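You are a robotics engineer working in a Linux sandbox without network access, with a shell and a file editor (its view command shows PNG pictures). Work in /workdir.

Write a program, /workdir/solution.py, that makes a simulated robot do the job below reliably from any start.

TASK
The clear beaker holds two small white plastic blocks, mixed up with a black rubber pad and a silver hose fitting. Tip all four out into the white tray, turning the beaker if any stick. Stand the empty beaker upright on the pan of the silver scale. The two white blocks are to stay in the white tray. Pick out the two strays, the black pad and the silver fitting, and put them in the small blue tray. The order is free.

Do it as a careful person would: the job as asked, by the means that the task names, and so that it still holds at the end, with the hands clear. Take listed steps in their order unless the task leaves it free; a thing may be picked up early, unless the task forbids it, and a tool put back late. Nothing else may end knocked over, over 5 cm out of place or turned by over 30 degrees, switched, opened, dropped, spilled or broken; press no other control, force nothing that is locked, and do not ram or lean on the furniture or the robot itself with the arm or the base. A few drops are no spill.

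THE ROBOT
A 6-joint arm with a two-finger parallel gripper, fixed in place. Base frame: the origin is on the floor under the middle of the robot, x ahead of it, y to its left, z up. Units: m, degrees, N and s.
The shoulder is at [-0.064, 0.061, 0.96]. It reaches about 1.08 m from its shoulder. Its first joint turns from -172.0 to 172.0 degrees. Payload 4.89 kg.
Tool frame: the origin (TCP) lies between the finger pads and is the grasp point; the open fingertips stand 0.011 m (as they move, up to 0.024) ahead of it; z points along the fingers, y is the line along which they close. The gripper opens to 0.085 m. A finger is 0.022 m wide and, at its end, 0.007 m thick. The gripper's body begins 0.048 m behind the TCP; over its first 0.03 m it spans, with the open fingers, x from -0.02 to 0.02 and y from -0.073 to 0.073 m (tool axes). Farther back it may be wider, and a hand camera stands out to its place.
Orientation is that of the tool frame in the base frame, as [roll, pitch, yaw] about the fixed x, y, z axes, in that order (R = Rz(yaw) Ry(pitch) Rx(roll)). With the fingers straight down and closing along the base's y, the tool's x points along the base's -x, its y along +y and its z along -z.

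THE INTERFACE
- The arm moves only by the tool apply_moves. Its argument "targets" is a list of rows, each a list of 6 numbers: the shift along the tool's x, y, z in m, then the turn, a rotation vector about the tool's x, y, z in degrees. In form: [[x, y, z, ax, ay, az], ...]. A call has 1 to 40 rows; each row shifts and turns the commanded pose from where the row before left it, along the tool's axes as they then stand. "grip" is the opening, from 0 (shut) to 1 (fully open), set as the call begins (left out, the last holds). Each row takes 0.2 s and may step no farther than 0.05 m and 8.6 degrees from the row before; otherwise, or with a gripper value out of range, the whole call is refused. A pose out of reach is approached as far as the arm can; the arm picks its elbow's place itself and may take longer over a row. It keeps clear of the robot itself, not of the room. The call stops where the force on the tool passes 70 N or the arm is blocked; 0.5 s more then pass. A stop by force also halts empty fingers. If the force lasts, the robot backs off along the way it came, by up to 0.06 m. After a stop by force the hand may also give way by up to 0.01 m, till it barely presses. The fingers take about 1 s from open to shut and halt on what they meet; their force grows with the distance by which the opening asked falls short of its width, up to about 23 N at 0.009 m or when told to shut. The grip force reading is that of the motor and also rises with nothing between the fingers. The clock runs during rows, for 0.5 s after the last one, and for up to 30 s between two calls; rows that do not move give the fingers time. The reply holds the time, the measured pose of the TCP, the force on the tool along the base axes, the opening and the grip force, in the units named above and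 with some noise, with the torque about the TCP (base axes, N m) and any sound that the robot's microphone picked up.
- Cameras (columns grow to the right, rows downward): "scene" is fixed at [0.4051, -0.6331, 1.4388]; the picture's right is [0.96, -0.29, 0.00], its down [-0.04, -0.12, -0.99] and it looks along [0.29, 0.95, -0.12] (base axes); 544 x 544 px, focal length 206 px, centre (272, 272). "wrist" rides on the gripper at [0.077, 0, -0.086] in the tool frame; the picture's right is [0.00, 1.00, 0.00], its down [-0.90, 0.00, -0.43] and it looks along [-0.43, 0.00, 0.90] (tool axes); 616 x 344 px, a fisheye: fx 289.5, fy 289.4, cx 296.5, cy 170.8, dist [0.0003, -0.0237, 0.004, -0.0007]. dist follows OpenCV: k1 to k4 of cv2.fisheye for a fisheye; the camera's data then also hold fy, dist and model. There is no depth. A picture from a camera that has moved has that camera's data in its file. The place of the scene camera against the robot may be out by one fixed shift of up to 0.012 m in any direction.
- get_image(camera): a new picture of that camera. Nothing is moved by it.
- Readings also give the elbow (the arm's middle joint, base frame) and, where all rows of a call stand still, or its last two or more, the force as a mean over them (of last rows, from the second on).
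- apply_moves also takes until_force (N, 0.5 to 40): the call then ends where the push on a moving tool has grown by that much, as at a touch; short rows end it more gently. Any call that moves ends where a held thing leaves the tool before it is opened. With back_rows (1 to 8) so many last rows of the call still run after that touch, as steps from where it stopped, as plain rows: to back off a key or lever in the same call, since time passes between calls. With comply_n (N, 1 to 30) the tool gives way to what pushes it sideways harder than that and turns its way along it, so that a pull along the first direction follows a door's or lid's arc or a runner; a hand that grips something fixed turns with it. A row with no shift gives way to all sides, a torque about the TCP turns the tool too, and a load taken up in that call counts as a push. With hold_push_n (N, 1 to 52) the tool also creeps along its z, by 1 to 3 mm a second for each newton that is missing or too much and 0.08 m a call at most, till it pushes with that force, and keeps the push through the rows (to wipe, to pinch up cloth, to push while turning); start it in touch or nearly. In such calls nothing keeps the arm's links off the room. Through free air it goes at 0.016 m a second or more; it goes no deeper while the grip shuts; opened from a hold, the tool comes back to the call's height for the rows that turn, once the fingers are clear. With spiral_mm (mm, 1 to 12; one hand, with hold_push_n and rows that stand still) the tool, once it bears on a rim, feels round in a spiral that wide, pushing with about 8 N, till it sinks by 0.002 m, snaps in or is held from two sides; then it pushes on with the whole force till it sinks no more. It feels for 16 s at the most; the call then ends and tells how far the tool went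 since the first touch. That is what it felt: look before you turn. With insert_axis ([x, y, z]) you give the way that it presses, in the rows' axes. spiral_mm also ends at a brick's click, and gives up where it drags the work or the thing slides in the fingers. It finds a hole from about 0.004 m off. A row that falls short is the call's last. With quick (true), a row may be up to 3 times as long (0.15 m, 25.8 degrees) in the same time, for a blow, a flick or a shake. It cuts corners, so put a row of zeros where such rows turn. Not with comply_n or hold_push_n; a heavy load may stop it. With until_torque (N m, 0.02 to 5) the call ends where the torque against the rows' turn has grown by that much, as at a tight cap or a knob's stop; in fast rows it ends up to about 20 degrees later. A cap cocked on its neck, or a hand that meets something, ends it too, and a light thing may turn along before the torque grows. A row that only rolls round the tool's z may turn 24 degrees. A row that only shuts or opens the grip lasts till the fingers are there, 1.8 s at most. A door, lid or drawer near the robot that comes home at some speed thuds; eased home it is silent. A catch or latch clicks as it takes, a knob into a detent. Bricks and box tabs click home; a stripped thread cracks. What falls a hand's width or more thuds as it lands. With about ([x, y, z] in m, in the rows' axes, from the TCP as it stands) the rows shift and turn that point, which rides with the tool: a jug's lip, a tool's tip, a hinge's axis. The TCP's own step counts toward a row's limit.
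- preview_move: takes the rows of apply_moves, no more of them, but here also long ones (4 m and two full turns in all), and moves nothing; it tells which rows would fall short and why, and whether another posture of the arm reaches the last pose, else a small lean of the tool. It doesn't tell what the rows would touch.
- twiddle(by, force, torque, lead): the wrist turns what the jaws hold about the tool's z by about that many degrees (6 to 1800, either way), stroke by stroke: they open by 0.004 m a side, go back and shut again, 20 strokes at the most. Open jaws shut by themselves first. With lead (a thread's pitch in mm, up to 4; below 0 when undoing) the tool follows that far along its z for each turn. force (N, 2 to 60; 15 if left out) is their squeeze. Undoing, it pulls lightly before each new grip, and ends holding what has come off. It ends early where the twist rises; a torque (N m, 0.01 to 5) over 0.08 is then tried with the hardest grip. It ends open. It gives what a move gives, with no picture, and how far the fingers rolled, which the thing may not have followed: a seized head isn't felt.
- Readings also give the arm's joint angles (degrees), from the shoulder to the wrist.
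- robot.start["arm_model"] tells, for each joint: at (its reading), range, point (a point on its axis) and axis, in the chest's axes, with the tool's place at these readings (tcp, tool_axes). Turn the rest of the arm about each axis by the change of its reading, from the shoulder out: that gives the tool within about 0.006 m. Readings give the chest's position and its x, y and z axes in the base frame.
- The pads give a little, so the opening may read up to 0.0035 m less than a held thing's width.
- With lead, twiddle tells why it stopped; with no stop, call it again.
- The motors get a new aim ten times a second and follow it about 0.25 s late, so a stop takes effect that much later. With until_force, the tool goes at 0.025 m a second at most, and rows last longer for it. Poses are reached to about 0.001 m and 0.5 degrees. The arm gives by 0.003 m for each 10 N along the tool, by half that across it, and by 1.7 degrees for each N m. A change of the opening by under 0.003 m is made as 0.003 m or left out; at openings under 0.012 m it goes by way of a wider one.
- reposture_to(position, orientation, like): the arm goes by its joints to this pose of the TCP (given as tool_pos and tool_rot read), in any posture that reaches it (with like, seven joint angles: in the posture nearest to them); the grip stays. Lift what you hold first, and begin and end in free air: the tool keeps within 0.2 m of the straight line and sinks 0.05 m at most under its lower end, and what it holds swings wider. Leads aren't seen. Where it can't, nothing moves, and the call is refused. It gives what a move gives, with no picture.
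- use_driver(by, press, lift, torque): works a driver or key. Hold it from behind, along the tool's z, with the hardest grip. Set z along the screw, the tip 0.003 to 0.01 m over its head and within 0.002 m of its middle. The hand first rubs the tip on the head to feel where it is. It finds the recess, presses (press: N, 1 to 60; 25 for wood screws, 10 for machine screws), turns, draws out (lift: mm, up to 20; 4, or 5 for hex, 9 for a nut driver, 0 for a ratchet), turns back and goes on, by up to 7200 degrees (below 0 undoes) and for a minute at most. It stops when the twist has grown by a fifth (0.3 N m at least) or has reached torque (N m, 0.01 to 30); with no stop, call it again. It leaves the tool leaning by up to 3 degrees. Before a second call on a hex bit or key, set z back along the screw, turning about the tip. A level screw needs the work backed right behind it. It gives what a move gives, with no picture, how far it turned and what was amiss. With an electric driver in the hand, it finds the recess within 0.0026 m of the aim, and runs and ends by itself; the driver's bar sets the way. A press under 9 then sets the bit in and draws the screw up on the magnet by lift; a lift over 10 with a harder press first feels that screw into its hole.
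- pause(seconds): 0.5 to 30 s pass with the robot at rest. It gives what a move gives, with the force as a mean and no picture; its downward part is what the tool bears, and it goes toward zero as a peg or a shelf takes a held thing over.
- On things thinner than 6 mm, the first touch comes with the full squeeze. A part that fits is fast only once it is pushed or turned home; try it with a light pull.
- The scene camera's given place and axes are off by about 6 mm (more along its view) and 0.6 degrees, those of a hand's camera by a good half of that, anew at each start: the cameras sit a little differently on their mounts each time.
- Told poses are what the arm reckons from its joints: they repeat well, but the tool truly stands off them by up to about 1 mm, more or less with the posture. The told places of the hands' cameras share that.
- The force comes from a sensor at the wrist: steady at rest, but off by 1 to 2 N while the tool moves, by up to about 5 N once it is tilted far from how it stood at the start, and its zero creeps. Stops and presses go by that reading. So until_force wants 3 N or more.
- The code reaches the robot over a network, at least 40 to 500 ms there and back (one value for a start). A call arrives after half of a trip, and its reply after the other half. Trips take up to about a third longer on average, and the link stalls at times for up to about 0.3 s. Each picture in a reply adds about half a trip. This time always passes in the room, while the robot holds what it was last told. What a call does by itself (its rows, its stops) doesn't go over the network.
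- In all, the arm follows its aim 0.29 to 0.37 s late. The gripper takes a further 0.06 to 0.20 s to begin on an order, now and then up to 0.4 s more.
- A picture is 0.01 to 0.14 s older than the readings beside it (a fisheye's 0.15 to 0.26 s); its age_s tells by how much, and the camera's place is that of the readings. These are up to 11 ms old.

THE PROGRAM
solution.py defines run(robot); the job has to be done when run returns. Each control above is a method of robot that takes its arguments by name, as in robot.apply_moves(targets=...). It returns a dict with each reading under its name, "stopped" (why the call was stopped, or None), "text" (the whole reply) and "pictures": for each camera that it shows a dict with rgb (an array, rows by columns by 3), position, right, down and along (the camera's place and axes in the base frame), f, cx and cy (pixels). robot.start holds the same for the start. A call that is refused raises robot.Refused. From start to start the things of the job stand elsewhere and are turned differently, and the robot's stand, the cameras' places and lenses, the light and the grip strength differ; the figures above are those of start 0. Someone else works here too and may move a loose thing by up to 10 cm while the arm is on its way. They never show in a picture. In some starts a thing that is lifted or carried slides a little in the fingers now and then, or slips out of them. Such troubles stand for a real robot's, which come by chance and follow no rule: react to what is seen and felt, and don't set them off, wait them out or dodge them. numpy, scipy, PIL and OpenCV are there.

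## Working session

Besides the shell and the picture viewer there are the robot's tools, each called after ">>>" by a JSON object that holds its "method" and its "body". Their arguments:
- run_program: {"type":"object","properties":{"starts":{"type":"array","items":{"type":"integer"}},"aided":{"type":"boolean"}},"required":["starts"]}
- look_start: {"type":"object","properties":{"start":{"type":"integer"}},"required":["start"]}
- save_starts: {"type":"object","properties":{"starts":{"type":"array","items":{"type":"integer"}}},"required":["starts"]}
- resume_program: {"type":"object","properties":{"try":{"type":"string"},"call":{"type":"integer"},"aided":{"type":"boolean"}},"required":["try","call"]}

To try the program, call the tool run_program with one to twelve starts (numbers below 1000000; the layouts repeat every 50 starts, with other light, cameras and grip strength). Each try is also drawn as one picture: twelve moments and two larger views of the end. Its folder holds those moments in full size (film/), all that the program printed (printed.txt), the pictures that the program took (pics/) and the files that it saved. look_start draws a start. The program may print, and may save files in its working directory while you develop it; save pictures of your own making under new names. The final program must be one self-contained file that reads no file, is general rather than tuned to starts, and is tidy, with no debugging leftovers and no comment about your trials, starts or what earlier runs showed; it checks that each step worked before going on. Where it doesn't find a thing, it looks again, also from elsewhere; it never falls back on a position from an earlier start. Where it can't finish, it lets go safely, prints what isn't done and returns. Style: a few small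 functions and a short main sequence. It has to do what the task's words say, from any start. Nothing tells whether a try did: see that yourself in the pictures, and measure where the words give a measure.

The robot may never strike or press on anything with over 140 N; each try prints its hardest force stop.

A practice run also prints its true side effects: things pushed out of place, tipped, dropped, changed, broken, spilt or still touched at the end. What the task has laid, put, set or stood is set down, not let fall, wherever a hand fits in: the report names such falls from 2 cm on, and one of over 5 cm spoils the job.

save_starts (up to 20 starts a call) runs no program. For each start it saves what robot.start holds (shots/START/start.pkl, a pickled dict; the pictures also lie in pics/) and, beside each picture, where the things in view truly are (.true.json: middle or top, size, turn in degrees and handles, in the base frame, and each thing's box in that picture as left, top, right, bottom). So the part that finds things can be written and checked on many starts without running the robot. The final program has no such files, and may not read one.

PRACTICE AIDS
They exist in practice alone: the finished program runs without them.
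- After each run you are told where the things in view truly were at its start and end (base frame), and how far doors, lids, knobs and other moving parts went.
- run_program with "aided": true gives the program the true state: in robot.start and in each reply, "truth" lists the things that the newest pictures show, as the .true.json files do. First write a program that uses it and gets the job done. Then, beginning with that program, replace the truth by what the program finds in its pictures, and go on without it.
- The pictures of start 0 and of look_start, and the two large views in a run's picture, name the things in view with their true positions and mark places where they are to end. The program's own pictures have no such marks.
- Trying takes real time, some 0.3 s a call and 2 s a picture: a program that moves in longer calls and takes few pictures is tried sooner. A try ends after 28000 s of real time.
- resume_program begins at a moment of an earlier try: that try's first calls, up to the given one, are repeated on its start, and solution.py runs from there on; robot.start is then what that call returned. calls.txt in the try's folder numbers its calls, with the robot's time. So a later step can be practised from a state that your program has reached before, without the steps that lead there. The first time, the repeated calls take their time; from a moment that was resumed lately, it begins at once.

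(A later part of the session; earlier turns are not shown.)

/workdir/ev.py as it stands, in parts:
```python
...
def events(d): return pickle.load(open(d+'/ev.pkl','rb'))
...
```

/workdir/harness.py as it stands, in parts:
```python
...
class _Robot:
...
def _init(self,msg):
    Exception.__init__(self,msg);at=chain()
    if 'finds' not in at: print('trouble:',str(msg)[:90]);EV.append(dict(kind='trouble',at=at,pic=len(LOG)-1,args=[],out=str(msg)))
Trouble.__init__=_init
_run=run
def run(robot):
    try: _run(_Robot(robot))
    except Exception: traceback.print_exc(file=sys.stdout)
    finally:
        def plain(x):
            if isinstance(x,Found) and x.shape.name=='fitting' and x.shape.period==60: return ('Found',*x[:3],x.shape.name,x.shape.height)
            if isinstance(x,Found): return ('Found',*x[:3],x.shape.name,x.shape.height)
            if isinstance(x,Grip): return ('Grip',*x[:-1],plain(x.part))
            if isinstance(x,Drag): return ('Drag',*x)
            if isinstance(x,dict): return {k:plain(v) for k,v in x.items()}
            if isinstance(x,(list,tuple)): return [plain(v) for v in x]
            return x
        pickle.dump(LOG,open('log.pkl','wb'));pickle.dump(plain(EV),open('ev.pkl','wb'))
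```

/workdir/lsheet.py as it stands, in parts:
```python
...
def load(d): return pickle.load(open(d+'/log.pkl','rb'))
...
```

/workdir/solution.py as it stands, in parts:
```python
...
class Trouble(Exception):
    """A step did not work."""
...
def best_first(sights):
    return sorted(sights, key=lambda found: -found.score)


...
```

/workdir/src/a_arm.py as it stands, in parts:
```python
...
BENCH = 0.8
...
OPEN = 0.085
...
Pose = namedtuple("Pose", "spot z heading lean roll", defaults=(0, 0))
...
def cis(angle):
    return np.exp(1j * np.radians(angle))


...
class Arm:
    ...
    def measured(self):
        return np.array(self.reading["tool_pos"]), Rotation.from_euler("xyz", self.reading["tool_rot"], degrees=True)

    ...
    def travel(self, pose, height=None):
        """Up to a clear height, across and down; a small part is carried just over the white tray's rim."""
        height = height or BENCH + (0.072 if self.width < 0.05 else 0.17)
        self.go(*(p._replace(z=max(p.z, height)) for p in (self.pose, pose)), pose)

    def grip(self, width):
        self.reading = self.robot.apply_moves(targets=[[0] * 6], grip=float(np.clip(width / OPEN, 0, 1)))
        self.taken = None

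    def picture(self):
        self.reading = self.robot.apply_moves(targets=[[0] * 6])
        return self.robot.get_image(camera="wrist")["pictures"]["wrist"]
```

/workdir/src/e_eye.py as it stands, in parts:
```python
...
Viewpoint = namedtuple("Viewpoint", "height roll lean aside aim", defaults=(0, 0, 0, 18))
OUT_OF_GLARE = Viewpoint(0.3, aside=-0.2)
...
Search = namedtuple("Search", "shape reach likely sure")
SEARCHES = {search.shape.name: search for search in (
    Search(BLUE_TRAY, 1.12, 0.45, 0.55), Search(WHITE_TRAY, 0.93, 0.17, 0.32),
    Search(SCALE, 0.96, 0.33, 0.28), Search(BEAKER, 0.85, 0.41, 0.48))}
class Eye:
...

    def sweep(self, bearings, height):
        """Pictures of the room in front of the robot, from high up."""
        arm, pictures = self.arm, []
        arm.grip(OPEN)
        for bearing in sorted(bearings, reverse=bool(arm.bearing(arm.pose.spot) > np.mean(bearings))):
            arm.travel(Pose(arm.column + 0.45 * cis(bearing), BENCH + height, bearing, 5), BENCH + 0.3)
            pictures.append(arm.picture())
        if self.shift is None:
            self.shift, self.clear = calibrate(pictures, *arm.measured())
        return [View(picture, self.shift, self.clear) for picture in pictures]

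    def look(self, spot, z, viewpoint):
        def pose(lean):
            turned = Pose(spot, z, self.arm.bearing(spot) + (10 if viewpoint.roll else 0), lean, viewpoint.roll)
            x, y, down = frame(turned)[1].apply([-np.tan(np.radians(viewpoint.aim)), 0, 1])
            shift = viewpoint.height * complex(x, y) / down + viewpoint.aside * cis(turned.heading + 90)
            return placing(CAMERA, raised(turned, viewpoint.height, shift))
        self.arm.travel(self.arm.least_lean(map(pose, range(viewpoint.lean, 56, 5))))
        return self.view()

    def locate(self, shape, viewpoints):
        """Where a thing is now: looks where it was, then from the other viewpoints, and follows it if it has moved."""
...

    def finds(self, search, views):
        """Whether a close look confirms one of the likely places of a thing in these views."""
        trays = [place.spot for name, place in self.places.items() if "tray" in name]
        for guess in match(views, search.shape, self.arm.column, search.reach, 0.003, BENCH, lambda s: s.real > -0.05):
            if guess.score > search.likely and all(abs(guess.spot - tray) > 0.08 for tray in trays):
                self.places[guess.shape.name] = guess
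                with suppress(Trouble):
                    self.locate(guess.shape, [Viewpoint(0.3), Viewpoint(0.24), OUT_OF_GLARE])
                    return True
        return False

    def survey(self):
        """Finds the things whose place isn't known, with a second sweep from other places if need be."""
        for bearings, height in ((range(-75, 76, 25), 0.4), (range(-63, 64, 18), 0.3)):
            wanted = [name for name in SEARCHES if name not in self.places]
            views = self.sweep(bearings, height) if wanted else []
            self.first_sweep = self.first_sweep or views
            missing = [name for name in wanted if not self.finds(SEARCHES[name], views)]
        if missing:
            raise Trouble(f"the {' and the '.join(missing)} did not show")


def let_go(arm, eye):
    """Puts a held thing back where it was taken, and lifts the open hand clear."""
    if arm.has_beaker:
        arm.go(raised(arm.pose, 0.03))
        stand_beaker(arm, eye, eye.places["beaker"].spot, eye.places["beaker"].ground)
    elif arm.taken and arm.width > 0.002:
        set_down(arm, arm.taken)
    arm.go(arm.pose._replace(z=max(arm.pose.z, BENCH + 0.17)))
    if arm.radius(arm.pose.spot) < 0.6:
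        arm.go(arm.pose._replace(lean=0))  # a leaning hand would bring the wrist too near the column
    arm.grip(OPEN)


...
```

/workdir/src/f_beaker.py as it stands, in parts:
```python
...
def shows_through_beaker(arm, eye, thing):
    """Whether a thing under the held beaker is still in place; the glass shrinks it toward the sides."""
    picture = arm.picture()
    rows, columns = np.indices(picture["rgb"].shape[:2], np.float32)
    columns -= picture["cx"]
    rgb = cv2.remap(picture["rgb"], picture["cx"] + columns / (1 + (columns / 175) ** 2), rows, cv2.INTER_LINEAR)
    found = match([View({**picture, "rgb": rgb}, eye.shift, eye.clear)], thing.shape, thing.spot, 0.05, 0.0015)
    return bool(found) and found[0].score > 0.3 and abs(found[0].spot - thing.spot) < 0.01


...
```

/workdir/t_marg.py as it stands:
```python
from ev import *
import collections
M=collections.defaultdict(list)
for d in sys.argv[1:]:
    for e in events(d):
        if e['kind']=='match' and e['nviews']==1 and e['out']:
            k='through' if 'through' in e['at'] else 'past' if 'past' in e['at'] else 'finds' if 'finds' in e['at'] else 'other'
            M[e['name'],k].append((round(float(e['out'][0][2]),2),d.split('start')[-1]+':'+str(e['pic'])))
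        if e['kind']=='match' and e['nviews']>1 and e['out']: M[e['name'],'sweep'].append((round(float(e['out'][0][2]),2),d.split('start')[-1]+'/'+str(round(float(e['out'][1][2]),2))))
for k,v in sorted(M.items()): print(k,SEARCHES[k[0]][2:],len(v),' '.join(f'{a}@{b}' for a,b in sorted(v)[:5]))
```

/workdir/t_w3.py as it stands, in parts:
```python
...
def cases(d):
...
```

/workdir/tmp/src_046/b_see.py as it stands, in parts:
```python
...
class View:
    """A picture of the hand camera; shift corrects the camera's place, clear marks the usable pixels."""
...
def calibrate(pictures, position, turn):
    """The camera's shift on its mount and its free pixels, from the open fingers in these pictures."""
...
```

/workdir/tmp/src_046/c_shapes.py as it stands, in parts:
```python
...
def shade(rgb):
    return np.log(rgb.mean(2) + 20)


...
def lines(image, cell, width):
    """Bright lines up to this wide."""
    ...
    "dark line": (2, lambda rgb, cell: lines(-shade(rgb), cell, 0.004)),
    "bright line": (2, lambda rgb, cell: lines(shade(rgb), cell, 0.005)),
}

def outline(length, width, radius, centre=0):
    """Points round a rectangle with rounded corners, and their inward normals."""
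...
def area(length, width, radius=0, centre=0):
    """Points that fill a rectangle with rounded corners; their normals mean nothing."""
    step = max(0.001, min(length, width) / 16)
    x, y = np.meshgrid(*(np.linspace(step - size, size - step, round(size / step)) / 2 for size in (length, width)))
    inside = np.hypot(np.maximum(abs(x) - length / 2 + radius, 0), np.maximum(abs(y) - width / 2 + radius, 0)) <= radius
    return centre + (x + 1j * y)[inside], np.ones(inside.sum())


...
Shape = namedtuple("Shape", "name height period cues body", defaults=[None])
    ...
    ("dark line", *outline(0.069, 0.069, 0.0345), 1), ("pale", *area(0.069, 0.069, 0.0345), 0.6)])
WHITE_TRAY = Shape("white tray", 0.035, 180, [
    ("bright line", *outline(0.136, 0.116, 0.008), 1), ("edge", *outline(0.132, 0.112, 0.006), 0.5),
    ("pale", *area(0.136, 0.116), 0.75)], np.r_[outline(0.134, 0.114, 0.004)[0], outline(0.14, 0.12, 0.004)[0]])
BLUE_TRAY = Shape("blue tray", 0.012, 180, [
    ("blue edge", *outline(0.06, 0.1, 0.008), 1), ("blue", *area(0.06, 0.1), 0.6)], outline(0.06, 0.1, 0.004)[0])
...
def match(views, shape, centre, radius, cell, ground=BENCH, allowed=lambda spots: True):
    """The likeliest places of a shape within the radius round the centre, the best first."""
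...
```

```bash
cd /workdir && python - <<'E'
def sub(p,a,b):
    s=open(p).read();assert s.count(a)==1,(p,a);open(p,'w').write(s.replace(a,b))
sub('src/c_shapes.py','''WHITE_TRAY = Shape("white tray", 0.035, 180, [
    ("bright line", *outline(0.136, 0.116, 0.008), 1), ("edge", *outline(0.132, 0.112, 0.006), 0.5),
    ("pale", *area(0.136, 0.116), 0.75)], np.r_[outline(0.134, 0.114, 0.004)[0], outline(0.14, 0.12, 0.004)[0]])
''','''RIM = np.c_[outline(0.141, 0.121, 0.009), np.multiply(outline(0.129, 0.109, 0.005), [[1], [-1]])]  # its two sides
WHITE_TRAY = Shape("white tray", 0.035, 180, [("bright edge", *RIM, 1), ("pale", *area(0.136, 0.116), 1)],
                   np.r_[outline(0.134, 0.114, 0.004)[0], outline(0.14, 0.12, 0.004)[0]])
''')
sub('src/c_shapes.py','''    "bright line": (2, lambda rgb, cell: lines(shade(rgb), cell, 0.005)),
''','')
sub('src/e_eye.py','Search(WHITE_TRAY, 0.93, 0.17, 0.32)','Search(WHITE_TRAY, 0.93, 0.41, 0.43)')
sub('src/f_beaker.py','found[0].score > 0.3 and','found[0].score > 0.35 and')
sub('src/e_eye.py','''    def sweep(self, bearings, height):
        """Pictures of the room in front of the robot, from high up."""
        arm, pictures = self.arm, []
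        arm.grip(OPEN)
        for bearing in sorted(bearings, reverse=bool(arm.bearing(arm.pose.spot) > np.mean(bearings))):
            arm.travel(Pose(arm.column + 0.45 * cis(bearing), BENCH + height, bearing, 5), BENCH + 0.3)
            pictures.append(arm.picture())
        if self.shift is None:
            self.shift, self.clear = calibrate(pictures, *arm.measured())
        return [View(picture, self.shift, self.clear) for picture in pictures]
''','''    def wide_sweep(self):
        """Pictures of the room in front of the robot, from high up."""
        arm, pictures = self.arm, []
        arm.grip(OPEN)
        for bearing in sorted(range(-75, 76, 25), reverse=bool(arm.bearing(arm.pose.spot) > 0)):
            arm.travel(Pose(arm.column + 0.45 * cis(bearing), BENCH + 0.4, bearing, 5), BENCH + 0.3)
            pictures.append(arm.picture())
        if self.shift is None:
            self.shift, self.clear = calibrate(pictures, *arm.measured())
        return [View(picture, self.shift, self.clear) for picture in pictures]

    def close_sweep(self):
        """Pictures from straight above the stretch of bench on which the other things stand."""
        bearings = [self.arm.bearing(place.spot) for place in self.places.values()] or [-30, 30]
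        row = cis(np.linspace(min(bearings) - 5, max(bearings) + 5, 6))
        return [self.look(self.arm.column + spot, BENCH, Viewpoint(0.33)) for spot in (*0.55 * row, *0.8 * row[::-1])]
''')
sub('src/e_eye.py','''        for bearings, height in ((range(-75, 76, 25), 0.4), (range(-63, 64, 18), 0.3)):
            wanted = [name for name in SEARCHES if name not in self.places]
            views = self.sweep(bearings, height) if wanted else []
''','''        for sweep in (self.wide_sweep, self.close_sweep):
            wanted = [name for name in SEARCHES if name not in self.places]
            views = sweep() if wanted else []
''')
E
cat > t_w6.py <<'E'
from t_w3 import *
print(RIM.shape,RIM.dtype)
for n in('436','433'):
    d='runs/054_start'+n;E=events(d);L=load(d);cal=[e for e in E if e['kind']=='calibrate'][0]['out']
    arc=[View(x['pic'],*cal) for x in L if 'arc_look' in x['tag']]
    o=match(arc,WHITE_TRAY,.06+0j,.93,.003,BENCH,lambda s:s.real>-.05);print(n,[(np.round(x.spot,2).item(),round(float(x.score),2)) for x in o[:3]])
for d in('runs/047_start326','runs/044_start273','runs/054_start436'):
    for kind,k,vs,T,c in cases(d):
        if kind=='past' or k==31: print(d,kind,[(round(abs(x.spot-T[0])*1000),round(float(x.score),2)) for x in match(vs,WHITE_TRAY,c,.13,.0015)[:3]])
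E
python t_w6.py
```

```text
(2, 972) complex128
436 [((0.86+0.47j), 0.32), ((0.85-0.06j), 0.27), ((0.91+0.27j), 0.26)]
433 [((0.75+0.06j), 0.54), ((0.55+0.5j), 0.26), ((0.92+0.27j), 0.25)]
runs/047_start326 past [(2, 0.76), (113, 0.46), (129, 0.18)]
runs/044_start273 past [(2, 0.71), (112, 0.37), (127, 0.16)]
runs/054_start436 past [(4, 0.45), (125, 0.17), (129, 0.17)]
runs/054_start436 over [(13, 0.37), (115, 0.23), (127, 0.14)]
```

```bash
cd /workdir && python - <<'E'
s=open('src/e_eye.py').read()
a=s.index('    def close_sweep(self):');b=s.index('    def look(self')
s=s[:a]+s[b:]
s=s.replace('def wide_sweep(self):','def sweep(self):')
a=s.index('    def finds(self');b=s.index('def let_go(')
s=s[:a]+'''    def missing(self):
        return [search for name, search in SEARCHES.items() if name not in self.places]

    def confirm(self, search, guesses):
        """Keeps the first likely guess that a close look bears out; what lies on a tray is that tray."""
        trays = [place.spot for name, place in self.places.items() if "tray" in name]
        for guess in guesses:
            if guess.score > search.likely and all(abs(guess.spot - tray) > 0.08 for tray in trays):
                self.places[guess.shape.name] = guess
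                with suppress(Trouble):
                    self.locate(guess.shape, [Viewpoint(0.3), Viewpoint(0.24), OUT_OF_GLARE])
                    return

    def search_room(self):
        views = self.sweep()
        self.first_sweep = self.first_sweep or views
        for search in self.missing():
            self.confirm(search, match(views, search.shape, self.arm.column, search.reach, 0.003, BENCH,
                                       lambda spots: spots.real > -0.05))

    def search_bench(self):
        """Looks from straight above, spot by spot, over the stretch on which the other things stand."""
        bearings = [self.arm.bearing(place.spot) for place in self.places.values()] or [-30, 30]
        row = cis(np.linspace(min(bearings), max(bearings), 6))
        spots = self.arm.column + np.r_[0.55 * row, 0.8 * row[::-1]]
        views = [self.look(spot, BENCH, Viewpoint(0.33)) for spot in spots]
        for search in self.missing():
            self.confirm(search, best_first(guess for spot, view in zip(spots, views)
                                            for guess in match([view], search.shape, spot, 0.19, 0.0015)))

    def survey(self):
        """Finds the things whose place isn't known."""
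        for attempt in (self.search_room, self.search_bench):
            if self.missing():
                attempt()
        if self.missing():
            raise Trouble(f"the {self.missing()[0].shape.name} did not show")


'''+s[b:]
open('src/e_eye.py','w').write(s)
E
sed -i "s/if 'finds' not in at/if 'confirm' not in at/" harness.py; sed -i "s/'finds' if 'finds' in e\['at'\]/'finds' if 'confirm' in e['at'] else 'bench' if 'search_bench' in e['at']/" t_marg.py
./build.sh dev; python - <<'E'
s=open('/workdir/solution.py').read()
s=s.replace('''        for search in self.missing():
            self.confirm(search, match(views''','''        for search in self.missing():
            if search.shape.name==SKIP[0] and not SKIP[1]: SKIP[1]=1;continue
            self.confirm(search, match(views''')
s=s.replace('''    try: _run(_Robot(robot))''','''    SKIP[:]=[['white tray','beaker','scale'][int(robot.start['pictures']['wrist']['rgb'].sum())%3] if robot.start['pictures']['wrist']['rgb'][:,60:550].mean()<170 else 'white tray',0];print('skip',SKIP[0])
    try: _run(_Robot(robot))''')
s+='SKIP=[]\n'
open('/workdir/solution.py','w').write(s)
E
```

```text
1094 solution.py
```

>>> {"method": "run_program", "body": {"starts": [436,433,507,572,516,576,573]}}

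```text
start 436: the program ran to its end; ended at 452 s after 191 calls; force stops 0; side effects: none; picture: runs/055_start436/film.png
truly, at the start (base frame, m): lab beaker middle [0.548, 0.283, 0.847], turned -174.0 degrees; weighing tray middle [0.853, -0.057, 0.817], turned -164.0 degrees; bench scale pan top [0.669, 0.573, 0.818], turned -45.0 degrees; weighing tray top [0.853, -0.057, 0.804], turned -164.0 degrees; spacer tray middle [1.047, -0.116, 0.807], turned 22.0 degrees
truly, at the end (base frame, m): lab beaker middle [0.671, 0.571, 0.865], turned -162.0 degrees; weighing tray middle [0.854, -0.057, 0.817], turned -164.0 degrees; bench scale pan top [0.669, 0.573, 0.818], turned -45.0 degrees; guide block middle [0.837, -0.072, 0.812], turned -112.0 degrees; weighing tray top [0.854, -0.057, 0.804], turned -164.0 degrees; guide block middle [0.852, -0.054, 0.809], turned 161.0 degrees; spare clamp pad middle [1.054, -0.133, 0.809], turned -99.0 degrees; spacer tray middle [1.045, -0.109, 0.807], turned 22.0 degrees; hose fitting middle [1.042, -0.089, 0.811], turned 95.0 degrees; reset button middle [0.955, 0.184, 0.86], slid to -0.0 (shut 0.0, open 0.004); start button middle [0.996, 0.143, 0.86], slid to -0.0 (shut 0.0, open 0.004); mode dial middle [0.919, 0.255, 0.864], turned to 0.0 degrees (shut 0.0, open 120.0); tester power switch middle [0.871, 0.303, 0.864], turned to 60.0 degrees (shut 0.0, open 60.0); emergency stop button middle [1.036, 0.194, 0.878], slid to 0.0 (shut 0.0, open 0.008); print button middle [0.814, 0.4, 0.89], slid to -0.0 (shut 0.0, open 0.004); printer switch middle [0.779, 0.446, 0.895], turned to 60.0 degrees (shut 0.0, open 60.0)
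truly, parts that move: emergency stop button slides from 0 (shut) to 8 (open) mm: 0 at the start, 0 to 0 on the way, 0 at the end; start button slides from 0 (shut) to 4 (open) mm: -0 at the start, -0 to -0 on the way, -0 at the end; reset button slides from 0 (shut) to 4 (open) mm: -0 at the start, -0 to -0 on the way, -0 at the end; mode dial turns from 0 (shut) to 120 (open) degrees: 0 at the start, 0 to 0 on the way, 0 at the end; alcohol dispenser dish slides from 0 (shut) to 12 (open) mm: -0 at the start, -0 to -0 on the way, -0 at the end; tester power switch turns from 0 (shut) to 60 (open) degrees: 60 at the start, 60 to 60 on the way, 60 at the end; printer switch turns from 0 (shut) to 60 (open) degrees: 60 at the start, 60 to 60 on the way, 60 at the end; bench scale tare button slides from 0 (shut) to 2 (open) mm: -0 at the start, -0 to -0 on the way, -0 at the end
skip white tray

start 433: the program ran to its end; ended at 427 s after 181 calls; force stops 0; side effects: none; picture: runs/055_start433/film.png
truly, at the start (base frame, m): lab beaker middle [0.475, 0.332, 0.847], turned -21.0 degrees; weighing tray middle [0.751, 0.062, 0.817], turned 71.0 degrees; bench scale pan top [0.576, 0.548, 0.818], turned -45.0 degrees; weighing tray top [0.751, 0.062, 0.804], turned 71.0 degrees; guide block middle [0.479, 0.348, 0.809], turned -20.0 degrees; spare clamp pad middle [0.495, 0.342, 0.819], turned -20.0 degrees; spacer tray middle [0.966, 0.006, 0.807], turned 16.0 degrees
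truly, at the end (base frame, m): lab beaker middle [0.573, 0.545, 0.865], turned 6.0 degrees; weighing tray middle [0.751, 0.063, 0.817], turned 71.0 degrees; bench scale pan top [0.576, 0.548, 0.818], turned -45.0 degrees; guide block middle [0.787, 0.045, 0.809], turned -73.0 degrees; weighing tray top [0.751, 0.063, 0.804], turned 71.0 degrees; guide block middle [0.736, 0.117, 0.809], turned 119.0 degrees; spare clamp pad middle [0.975, -0.014, 0.819], turned 173.0 degrees; spacer tray middle [0.966, 0.006, 0.807], turned 16.0 degrees; hose fitting middle [0.959, 0.026, 0.811], turned -78.0 degrees; reset button middle [0.955, 0.184, 0.86], slid to -0.0 (shut 0.0, open 0.004); mode dial middle [0.919, 0.255, 0.864], turned to 0.0 degrees (shut 0.0, open 120.0); tester power switch middle [0.871, 0.303, 0.864], turned to 60.0 degrees (shut 0.0, open 60.0); start button middle [0.996, 0.143, 0.86], slid to -0.0 (shut 0.0, open 0.004); print button middle [0.814, 0.4, 0.89], slid to -0.0 (shut 0.0, open 0.004); emergency stop button middle [1.036, 0.194, 0.878], slid to 0.0 (shut 0.0, open 0.008); printer switch middle [0.779, 0.446, 0.895], turned to 60.0 degrees (shut 0.0, open 60.0)
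truly, parts that move: bench scale tare button slides from 0 (shut) to 2 (open) mm: -0 at the start, -0 to -0 on the way, -0 at the end; emergency stop button slides from 0 (shut) to 8 (open) mm: 0 at the start, 0 to 0 on the way, 0 at the end; start button slides from 0 (shut) to 4 (open) mm: -0 at the start, -0 to -0 on the way, -0 at the end; reset button slides from 0 (shut) to 4 (open) mm: -0 at the start, -0 to -0 on the way, -0 at the end; mode dial turns from 0 (shut) to 120 (open) degrees: 0 at the start, 0 to 0 on the way, 0 at the end; tester power switch turns from 0 (shut) to 60 (open) degrees: 60 at the start, 60 to 60 on the way, 60 at the end; print button slides from 0 (shut) to 4 (open) mm: -0 at the start, -0 to -0 on the way, -0 at the end; alcohol dispenser dish slides from 0 (shut) to 12 (open) mm: -0 at the start, -0 to -0 on the way, -0 at the end
skip white tray

start 507: the program ran to its end; ended at 430 s after 177 calls; force stops 0; side effects: none; picture: runs/055_start507/film.png
truly, at the start (base frame, m): lab beaker middle [0.741, 0.163, 0.847], turned -50.0 degrees; weighing tray middle [0.871, -0.158, 0.817], turned -51.0 degrees; bench scale pan top [0.575, 0.547, 0.818], turned -45.0 degrees; weighing tray top [0.871, -0.158, 0.804], turned -51.0 degrees; spacer tray middle [0.996, -0.281, 0.807], turned -83.0 degrees; bench scale tare button middle [0.54, 0.434, 0.819], slid to -0.0 (shut 0.0, open 0.002); printer switch middle [0.743, 0.411, 0.895], turned to 60.0 degrees (shut 0.0, open 60.0); bench scale middle [0.562, 0.534, 0.809], turned -45.0 degrees; print button middle [0.779, 0.364, 0.89], slid to -0.0 (shut 0.0, open 0.004)
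truly, at the end (base frame, m): lab beaker middle [0.573, 0.545, 0.865], turned -14.0 degrees; weighing tray middle [0.871, -0.158, 0.817], turned -51.0 degrees; bench scale pan top [0.575, 0.547, 0.818], turned -45.0 degrees; guide block middle [0.843, -0.19, 0.809], turned -167.0 degrees; weighing tray top [0.871, -0.158, 0.804], turned -51.0 degrees; guide block middle [0.885, -0.131, 0.809], turned 118.0 degrees; spare clamp pad middle [1.021, -0.277, 0.819], turned 173.0 degrees; spacer tray middle [0.995, -0.279, 0.807], turned -84.0 degrees; hose fitting middle [0.981, -0.282, 0.811], turned -8.0 degrees; start button middle [0.96, 0.107, 0.86], slid to -0.0 (shut 0.0, open 0.004); reset button middle [0.919, 0.148, 0.86], slid to -0.0 (shut 0.0, open 0.004); plug-in relay middle [1.096, -0.028, 0.81], turned 135.0 degrees; emergency stop button middle [1.001, 0.159, 0.878], slid to 0.0 (shut 0.0, open 0.008); relay tray middle [1.124, -0.035, 0.809], turned 135.0 degrees; mode dial middle [0.884, 0.219, 0.864], turned to 0.0 degrees (shut 0.0, open 120.0); plug-in relay middle [1.153, -0.042, 0.81], turned 135.0 degrees
truly, parts that move: bench scale tare button slides from 0 (shut) to 2 (open) mm: -0 at the start, -0 to -0 on the way, -0 at the end; printer switch turns from 0 (shut) to 60 (open) degrees: 60 at the start, 60 to 60 on the way, 60 at the end; print button slides from 0 (shut) to 4 (open) mm: -0 at the start, -0 to -0 on the way, -0 at the end; start button slides from 0 (shut) to 4 (open) mm: -0 at the start, -0 to -0 on the way, -0 at the end; reset button slides from 0 (shut) to 4 (open) mm: -0 at the start, -0 to -0 on the way, -0 at the end; alcohol dispenser dish slides from 0 (shut) to 12 (open) mm: -0 at the start, -0 to -0 on the way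, -0 at the end; tester power switch turns from 0 (shut) to 60 (open) degrees: 60 at the start, 60 to 60 on the way, 60 at the end; mode dial turns from 0 (shut) to 120 (open) degrees: 0 at the start, 0 to 0 on the way, 0 at the end
skip white tray

start 572: the program ran to its end; ended at 508 s after 208 calls; force stops 0; side effects: none; picture: runs/055_start572/film.png
truly, at the start (base frame, m): lab beaker middle [0.383, -0.302, 0.847], turned 101.0 degrees; weighing tray middle [0.209, -0.562, 0.817], turned -163.0 degrees; bench scale pan top [0.832, -0.339, 0.818], turned -135.0 degrees; weighing tray top [0.209, -0.562, 0.804], turned -163.0 degrees; spacer tray middle [0.086, -0.811, 0.807], turned 125.0 degrees; start button middle [0.39, -0.677, 0.86], slid to -0.0 (shut 0.0, open 0.004)
truly, at the end (base frame, m): lab beaker middle [0.83, -0.341, 0.865], turned 155.0 degrees; weighing tray middle [0.209, -0.562, 0.817], turned -163.0 degrees; guide block middle [0.241, -0.582, 0.812], turned -150.0 degrees; weighing tray top [0.209, -0.562, 0.804], turned -163.0 degrees; guide block middle [0.199, -0.557, 0.812], turned -95.0 degrees; spare clamp pad middle [0.074, -0.822, 0.809], turned -118.0 degrees; spacer tray middle [0.091, -0.808, 0.807], turned 123.0 degrees; hose fitting middle [0.108, -0.8, 0.815], turned 32.0 degrees; start button middle [0.39, -0.677, 0.86], slid to -0.0 (shut 0.0, open 0.004); reset button middle [0.431, -0.636, 0.86], slid to -0.0 (shut 0.0, open 0.004); emergency stop button middle [0.442, -0.718, 0.878], slid to 0.0 (shut 0.0, open 0.008); mode dial middle [0.502, -0.601, 0.864], turned to 0.0 degrees (shut 0.0, open 120.0); plug-in relay middle [0.255, -0.813, 0.81], turned 45.0 degrees; tester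 power switch middle [0.55, -0.553, 0.864], turned to 60.0 degrees (shut 0.0, open 60.0); relay tray middle [0.247, -0.841, 0.809], turned 45.0 degrees; plug-in relay middle [0.24, -0.87, 0.81], turned 45.0 degrees
truly, parts that move: start button slides from 0 (shut) to 4 (open) mm: -0 at the start, -0 to -0 on the way, -0 at the end; tester power switch turns from 0 (shut) to 60 (open) degrees: 60 at the start, 60 to 60 on the way, 60 at the end; mode dial turns from 0 (shut) to 120 (open) degrees: 0 at the start, 0 to 0 on the way, 0 at the end; printer switch turns from 0 (shut) to 60 (open) degrees: 60 at the start, 60 to 60 on the way, 60 at the end; print button slides from 0 (shut) to 4 (open) mm: -0 at the start, -0 to -0 on the way, -0 at the end; emergency stop button slides from 0 (shut) to 8 (open) mm: 0 at the start, 0 to 0 on the way, 0 at the end; outer clamp bar turns from 0 (shut) to 88 (open) degrees: 0 at the start, 0 to 0 on the way, 0 at the end; outer toggle clamp turns from 0 (shut) to 58 (open) degrees: -0 at the start, -0 to -0 on the way, -0 at the end
skip beaker

start 516: the program ran to its end; ended at 458 s after 199 calls; force stops 0; side effects: none; picture: runs/055_start516/film.png
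truly, at the start (base frame, m): lab beaker middle [0.588, 0.085, 0.847], turned 123.0 degrees; weighing tray middle [0.548, -0.296, 0.817], turned 68.0 degrees; bench scale pan top [0.828, 0.335, 0.818], turned -90.0 degrees; weighing tray top [0.548, -0.296, 0.804], turned 68.0 degrees; spacer tray middle [0.528, -0.543, 0.807], turned 84.0 degrees
truly, at the end (base frame, m): lab beaker middle [0.828, 0.334, 0.865], turned 148.0 degrees; weighing tray middle [0.548, -0.296, 0.817], turned 68.0 degrees; bench scale pan top [0.828, 0.335, 0.818], turned -90.0 degrees; guide block middle [0.561, -0.346, 0.813], turned -28.0 degrees; weighing tray top [0.548, -0.296, 0.804], turned 68.0 degrees; guide block middle [0.571, -0.273, 0.809], turned 170.0 degrees; spare clamp pad middle [0.512, -0.545, 0.809], turned -124.0 degrees; spacer tray middle [0.528, -0.543, 0.807], turned 84.0 degrees; hose fitting middle [0.551, -0.548, 0.815], turned 141.0 degrees; start button middle [0.755, -0.203, 0.86], slid to -0.0 (shut 0.0, open 0.004); reset button middle [0.755, -0.145, 0.86], slid to -0.0 (shut 0.0, open 0.004); emergency stop button middle [0.82, -0.195, 0.878], slid to 0.0 (shut 0.0, open 0.008); plug-in relay middle [0.755, -0.395, 0.81], turned 90.0 degrees; relay tray middle [0.77, -0.42, 0.809], turned 90.0 degrees; mode dial middle [0.78, -0.07, 0.864], turned to 0.0 degrees (shut 0.0, open 120.0); plug-in relay middle [0.785, -0.445, 0.81], turned 90.0 degrees
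truly, parts that move: tester power switch turns from 0 (shut) to 60 (open) degrees: 60 at the start, 60 to 60 on the way, 60 at the end; mode dial turns from 0 (shut) to 120 (open) degrees: 0 at the start, 0 to 0 on the way, 0 at the end; reset button slides from 0 (shut) to 4 (open) mm: -0 at the start, -0 to -0 on the way, -0 at the end; print button slides from 0 (shut) to 4 (open) mm: -0 at the start, -0 to -0 on the way, -0 at the end; start button slides from 0 (shut) to 4 (open) mm: -0 at the start, -0 to -0 on the way, -0 at the end; emergency stop button slides from 0 (shut) to 8 (open) mm: 0 at the start, 0 to 0 on the way, 0 at the end; printer switch turns from 0 (shut) to 60 (open) degrees: 60 at the start, 60 to 60 on the way, 60 at the end; alcohol dispenser dish slides from 0 (shut) to 12 (open) mm: -0 at the start, -0 to -0 on the way, -0 at the end
skip beaker

start 576: the program ran to its end; ended at 389 s after 177 calls; force stops 0; side effects: none; picture: runs/055_start576/film.png
truly, at the start (base frame, m): lab beaker middle [0.446, 0.308, 0.847], turned -65.0 degrees; weighing tray middle [0.813, 0.151, 0.817], turned -47.0 degrees; bench scale pan top [0.634, 0.608, 0.818], turned -45.0 degrees; weighing tray top [0.813, 0.151, 0.804], turned -47.0 degrees; spacer tray middle [1.003, -0.075, 0.807], turned 176.0 degrees; parts bin middle [0.014, 0.75, 1.093], turned 135.0 degrees
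truly, at the end (base frame, m): lab beaker middle [0.627, 0.602, 0.865], turned -32.0 degrees; weighing tray middle [0.813, 0.151, 0.817], turned -47.0 degrees; bench scale pan top [0.634, 0.608, 0.818], turned -45.0 degrees; guide block middle [0.822, 0.115, 0.812], turned -148.0 degrees; weighing tray top [0.813, 0.151, 0.804], turned -47.0 degrees; guide block middle [0.853, 0.115, 0.812], turned -128.0 degrees; spare clamp pad middle [1.007, -0.054, 0.819], turned -72.0 degrees; spacer tray middle [1.002, -0.076, 0.807], turned 176.0 degrees; hose fitting middle [1.004, -0.096, 0.815], turned -115.0 degrees; tester power switch middle [0.907, 0.267, 0.864], turned to 60.0 degrees (shut 0.0, open 60.0); mode dial middle [0.955, 0.219, 0.864], turned to 0.0 degrees (shut 0.0, open 120.0); print button middle [0.849, 0.364, 0.89], slid to -0.0 (shut 0.0, open 0.004); reset button middle [0.99, 0.148, 0.86], slid to -0.0 (shut 0.0, open 0.004); printer switch middle [0.814, 0.411, 0.895], turned to 60.0 degrees (shut 0.0, open 60.0); start button middle [1.031, 0.107, 0.86], slid to -0.0 (shut 0.0, open 0.004); emergency stop button middle [1.071, 0.159, 0.878], slid to 0.0 (shut 0.0, open 0.008)
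truly, parts that move: emergency stop button slides from 0 (shut) to 8 (open) mm: 0 at the start, 0 to 0 on the way, 0 at the end; tester power switch turns from 0 (shut) to 60 (open) degrees: 60 at the start, 60 to 60 on the way, 60 at the end; start button slides from 0 (shut) to 4 (open) mm: -0 at the start, -0 to -0 on the way, -0 at the end; reset button slides from 0 (shut) to 4 (open) mm: -0 at the start, -0 to -0 on the way, -0 at the end; mode dial turns from 0 (shut) to 120 (open) degrees: 0 at the start, 0 to 0 on the way, 0 at the end; print button slides from 0 (shut) to 4 (open) mm: -0 at the start, -0 to -0 on the way, -0 at the end; printer switch turns from 0 (shut) to 60 (open) degrees: 60 at the start, 60 to 60 on the way, 60 at the end; bench scale tare button slides from 0 (shut) to 2 (open) mm: -0 at the start, -0 to -0 on the way, -0 at the end
skip scale

start 573: the program ran to its end; ended at 393 s after 175 calls; force stops 0; side effects: none; picture: runs/055_start573/film.png
truly, at the start (base frame, m): lab beaker middle [0.677, 0.2, 0.847], turned 22.0 degrees; weighing tray middle [0.824, 0.081, 0.817], turned -53.0 degrees; bench scale pan top [0.612, 0.513, 0.818], turned -45.0 degrees; weighing tray top [0.824, 0.081, 0.804], turned -53.0 degrees; spacer tray middle [0.984, -0.051, 0.807], turned -16.0 degrees
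truly, at the end (base frame, m): lab beaker middle [0.607, 0.507, 0.865], turned 45.0 degrees; weighing tray middle [0.824, 0.081, 0.817], turned -53.0 degrees; bench scale pan top [0.612, 0.513, 0.818], turned -45.0 degrees; guide block middle [0.813, 0.055, 0.812], turned 82.0 degrees; weighing tray top [0.824, 0.081, 0.804], turned -53.0 degrees; guide block middle [0.822, 0.126, 0.809], turned 56.0 degrees; spare clamp pad middle [0.981, -0.072, 0.809], turned 108.0 degrees; spacer tray middle [0.984, -0.051, 0.807], turned -16.0 degrees; hose fitting middle [0.99, -0.03, 0.811], turned -83.0 degrees; mode dial middle [0.919, 0.184, 0.864], turned to 0.0 degrees (shut 0.0, open 120.0); reset button middle [0.955, 0.113, 0.86], slid to -0.0 (shut 0.0, open 0.004); tester power switch middle [0.871, 0.232, 0.864], turned to 60.0 degrees (shut 0.0, open 60.0); start button middle [0.996, 0.072, 0.86], slid to -0.0 (shut 0.0, open 0.004); print button middle [0.814, 0.329, 0.89], slid to -0.0 (shut 0.0, open 0.004); emergency stop button middle [1.036, 0.124, 0.878], slid to 0.0 (shut 0.0, open 0.008); printer switch middle [0.779, 0.375, 0.895], turned to 60.0 degrees (shut 0.0, open 60.0)
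truly, parts that move: bench scale tare button slides from 0 (shut) to 2 (open) mm: -0 at the start, -0 to -0 on the way, -0 at the end; emergency stop button slides from 0 (shut) to 8 (open) mm: 0 at the start, 0 to 0 on the way, 0 at the end; mode dial turns from 0 (shut) to 120 (open) degrees: 0 at the start, 0 to 0 on the way, 0 at the end; tester power switch turns from 0 (shut) to 60 (open) degrees: 60 at the start, 60 to 60 on the way, 60 at the end; print button slides from 0 (shut) to 4 (open) mm: -0 at the start, -0 to -0 on the way, -0 at the end; start button slides from 0 (shut) to 4 (open) mm: -0 at the start, -0 to -0 on the way, -0 at the end; reset button slides from 0 (shut) to 4 (open) mm: -0 at the start, -0 to -0 on the way, -0 at the end; printer switch turns from 0 (shut) to 60 (open) degrees: 60 at the start, 60 to 60 on the way, 60 at the end
skip white tray
```

```bash
cd /workdir && cp -r src tmp/src_055; python t_marg.py runs/055_* | grep -v "blue tray" | cut -c1-150; python - <<'E'
from ev import *
import glob
for d in sorted(glob.glob('runs/055_*')):
    E=events(d);g=sorted([(round(float(o[2]),2),np.round(o[0],2).item()) for e in E if e['kind']=='match' and e['at'].endswith('search_bench') for o in e['out']],key=lambda x:-x[0])
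    f=[x for x in g if abs(x[1]-g[0][1])>.03]
    print(d[-3:],g[0],'false',f[:2])
E
sed -i 's/np.uint8(\([a-z]*\.flat([^;]*\[0\]\))/np.uint8(\1.clip(0,255))/' t_end.py; cat t_end.py | head -20
```

```text
('beaker', 'bench') (0.41, 0.48) 24 0.22@572:21 0.22@572:21 0.23@516:21 0.23@516:21 0.23@516:21
('beaker', 'finds') (0.41, 0.48) 7 0.7@572:22 0.77@436:11 0.83@507:9 0.84@516:22 0.84@573:9
('beaker', 'other') (0.41, 0.48) 21 0.79@436:33 0.81@436:25 0.81@436:44 0.81@572:23 0.84@516:23
('beaker', 'sweep') (0.41, 0.48) 5 0.61@507/0.28 0.66@433/0.29 0.66@573/0.28 0.67@576/0.27 0.78@436/0.3
('scale', 'bench') (0.33, 0.28) 12 0.11@576:21 0.12@576:21 0.21@576:21 0.21@576:21 0.22@576:21
('scale', 'finds') (0.33, 0.28) 9 0.25@436:9 0.27@436:8 0.47@433:8 0.49@507:8 0.56@572:9
('scale', 'other') (0.33, 0.28) 14 0.71@436:32 0.77@576:30 0.78@576:39 0.81@436:43 0.82@573:39
('scale', 'past') (0.33, 0.28) 7 0.53@576:28 0.57@516:28 0.57@572:28 0.58@433:28 0.62@436:30
('scale', 'sweep') (0.33, 0.28) 6 0.5@436/0.23 0.57@507/0.28 0.6@433/0.23 0.8@572/0.28 0.82@573/0.37
('white tray', 'bench') (0.41, 0.43) 48 0.22@436:23 0.23@433:21 0.23@507:21 0.23@507:21 0.23@507:21
('white tray', 'finds') (0.41, 0.43) 7 0.72@436:24 0.89@507:22 0.92@433:22 0.99@516:8 0.99@572:8
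('white tray', 'other') (0.41, 0.43) 33 0.63@436:34 0.7@436:40 0.7@436:45 0.77@436:37 0.92@516:33
('white tray', 'past') (0.41, 0.43) 7 0.45@436:27 0.63@433:25 0.74@507:25 0.75@573:25 0.76@576:25
('white tray', 'sweep') (0.41, 0.43) 3 0.59@576/0.36 0.77@516/0.29 0.78@572/0.29
('white tray', 'through') (0.41, 0.43) 7 0.42@436:28 0.43@433:26 0.6@507:26 0.63@576:26 0.7@573:26
from ev import *
ims=[];lab=[]
for d in sys.argv[1:]:
    E=events(d);L=load(d);cal=[e for e in E if e['kind']=='calibrate'][0]['out'];row=[]
    for name,z,nx,ny,c in(('white tray',.812,100,90,.00075),('blue tray',.809,50,90,.00065),('beaker',.818,90,90,.0016)):
        m=[e for e in E if e['kind']=='match' and e['name']==name and e['nviews']==1 and e['out']][-1];v=View(L[m['pic']]['pic'],*cal)
        s=m['out'][0][0]+(np.arange(-nx,nx)[None]+1j*np.arange(-ny,ny)[:,None])*c*cis(m['out'][0][1])
        row.append(np.uint8(v.flat(np.dstack([s.real,s.imag,np.full(s.shape,z)]))[0].clip(0,255)))
    ims.append(np.ascontiguousarray(np.hstack(row)));lab.append(d[5:])
sheet(ims,'tmp/b.jpg',3,lab)Traceback (most recent call last):
  File "<stdin>", line 6, in <module>
IndexError: list index out of range
```

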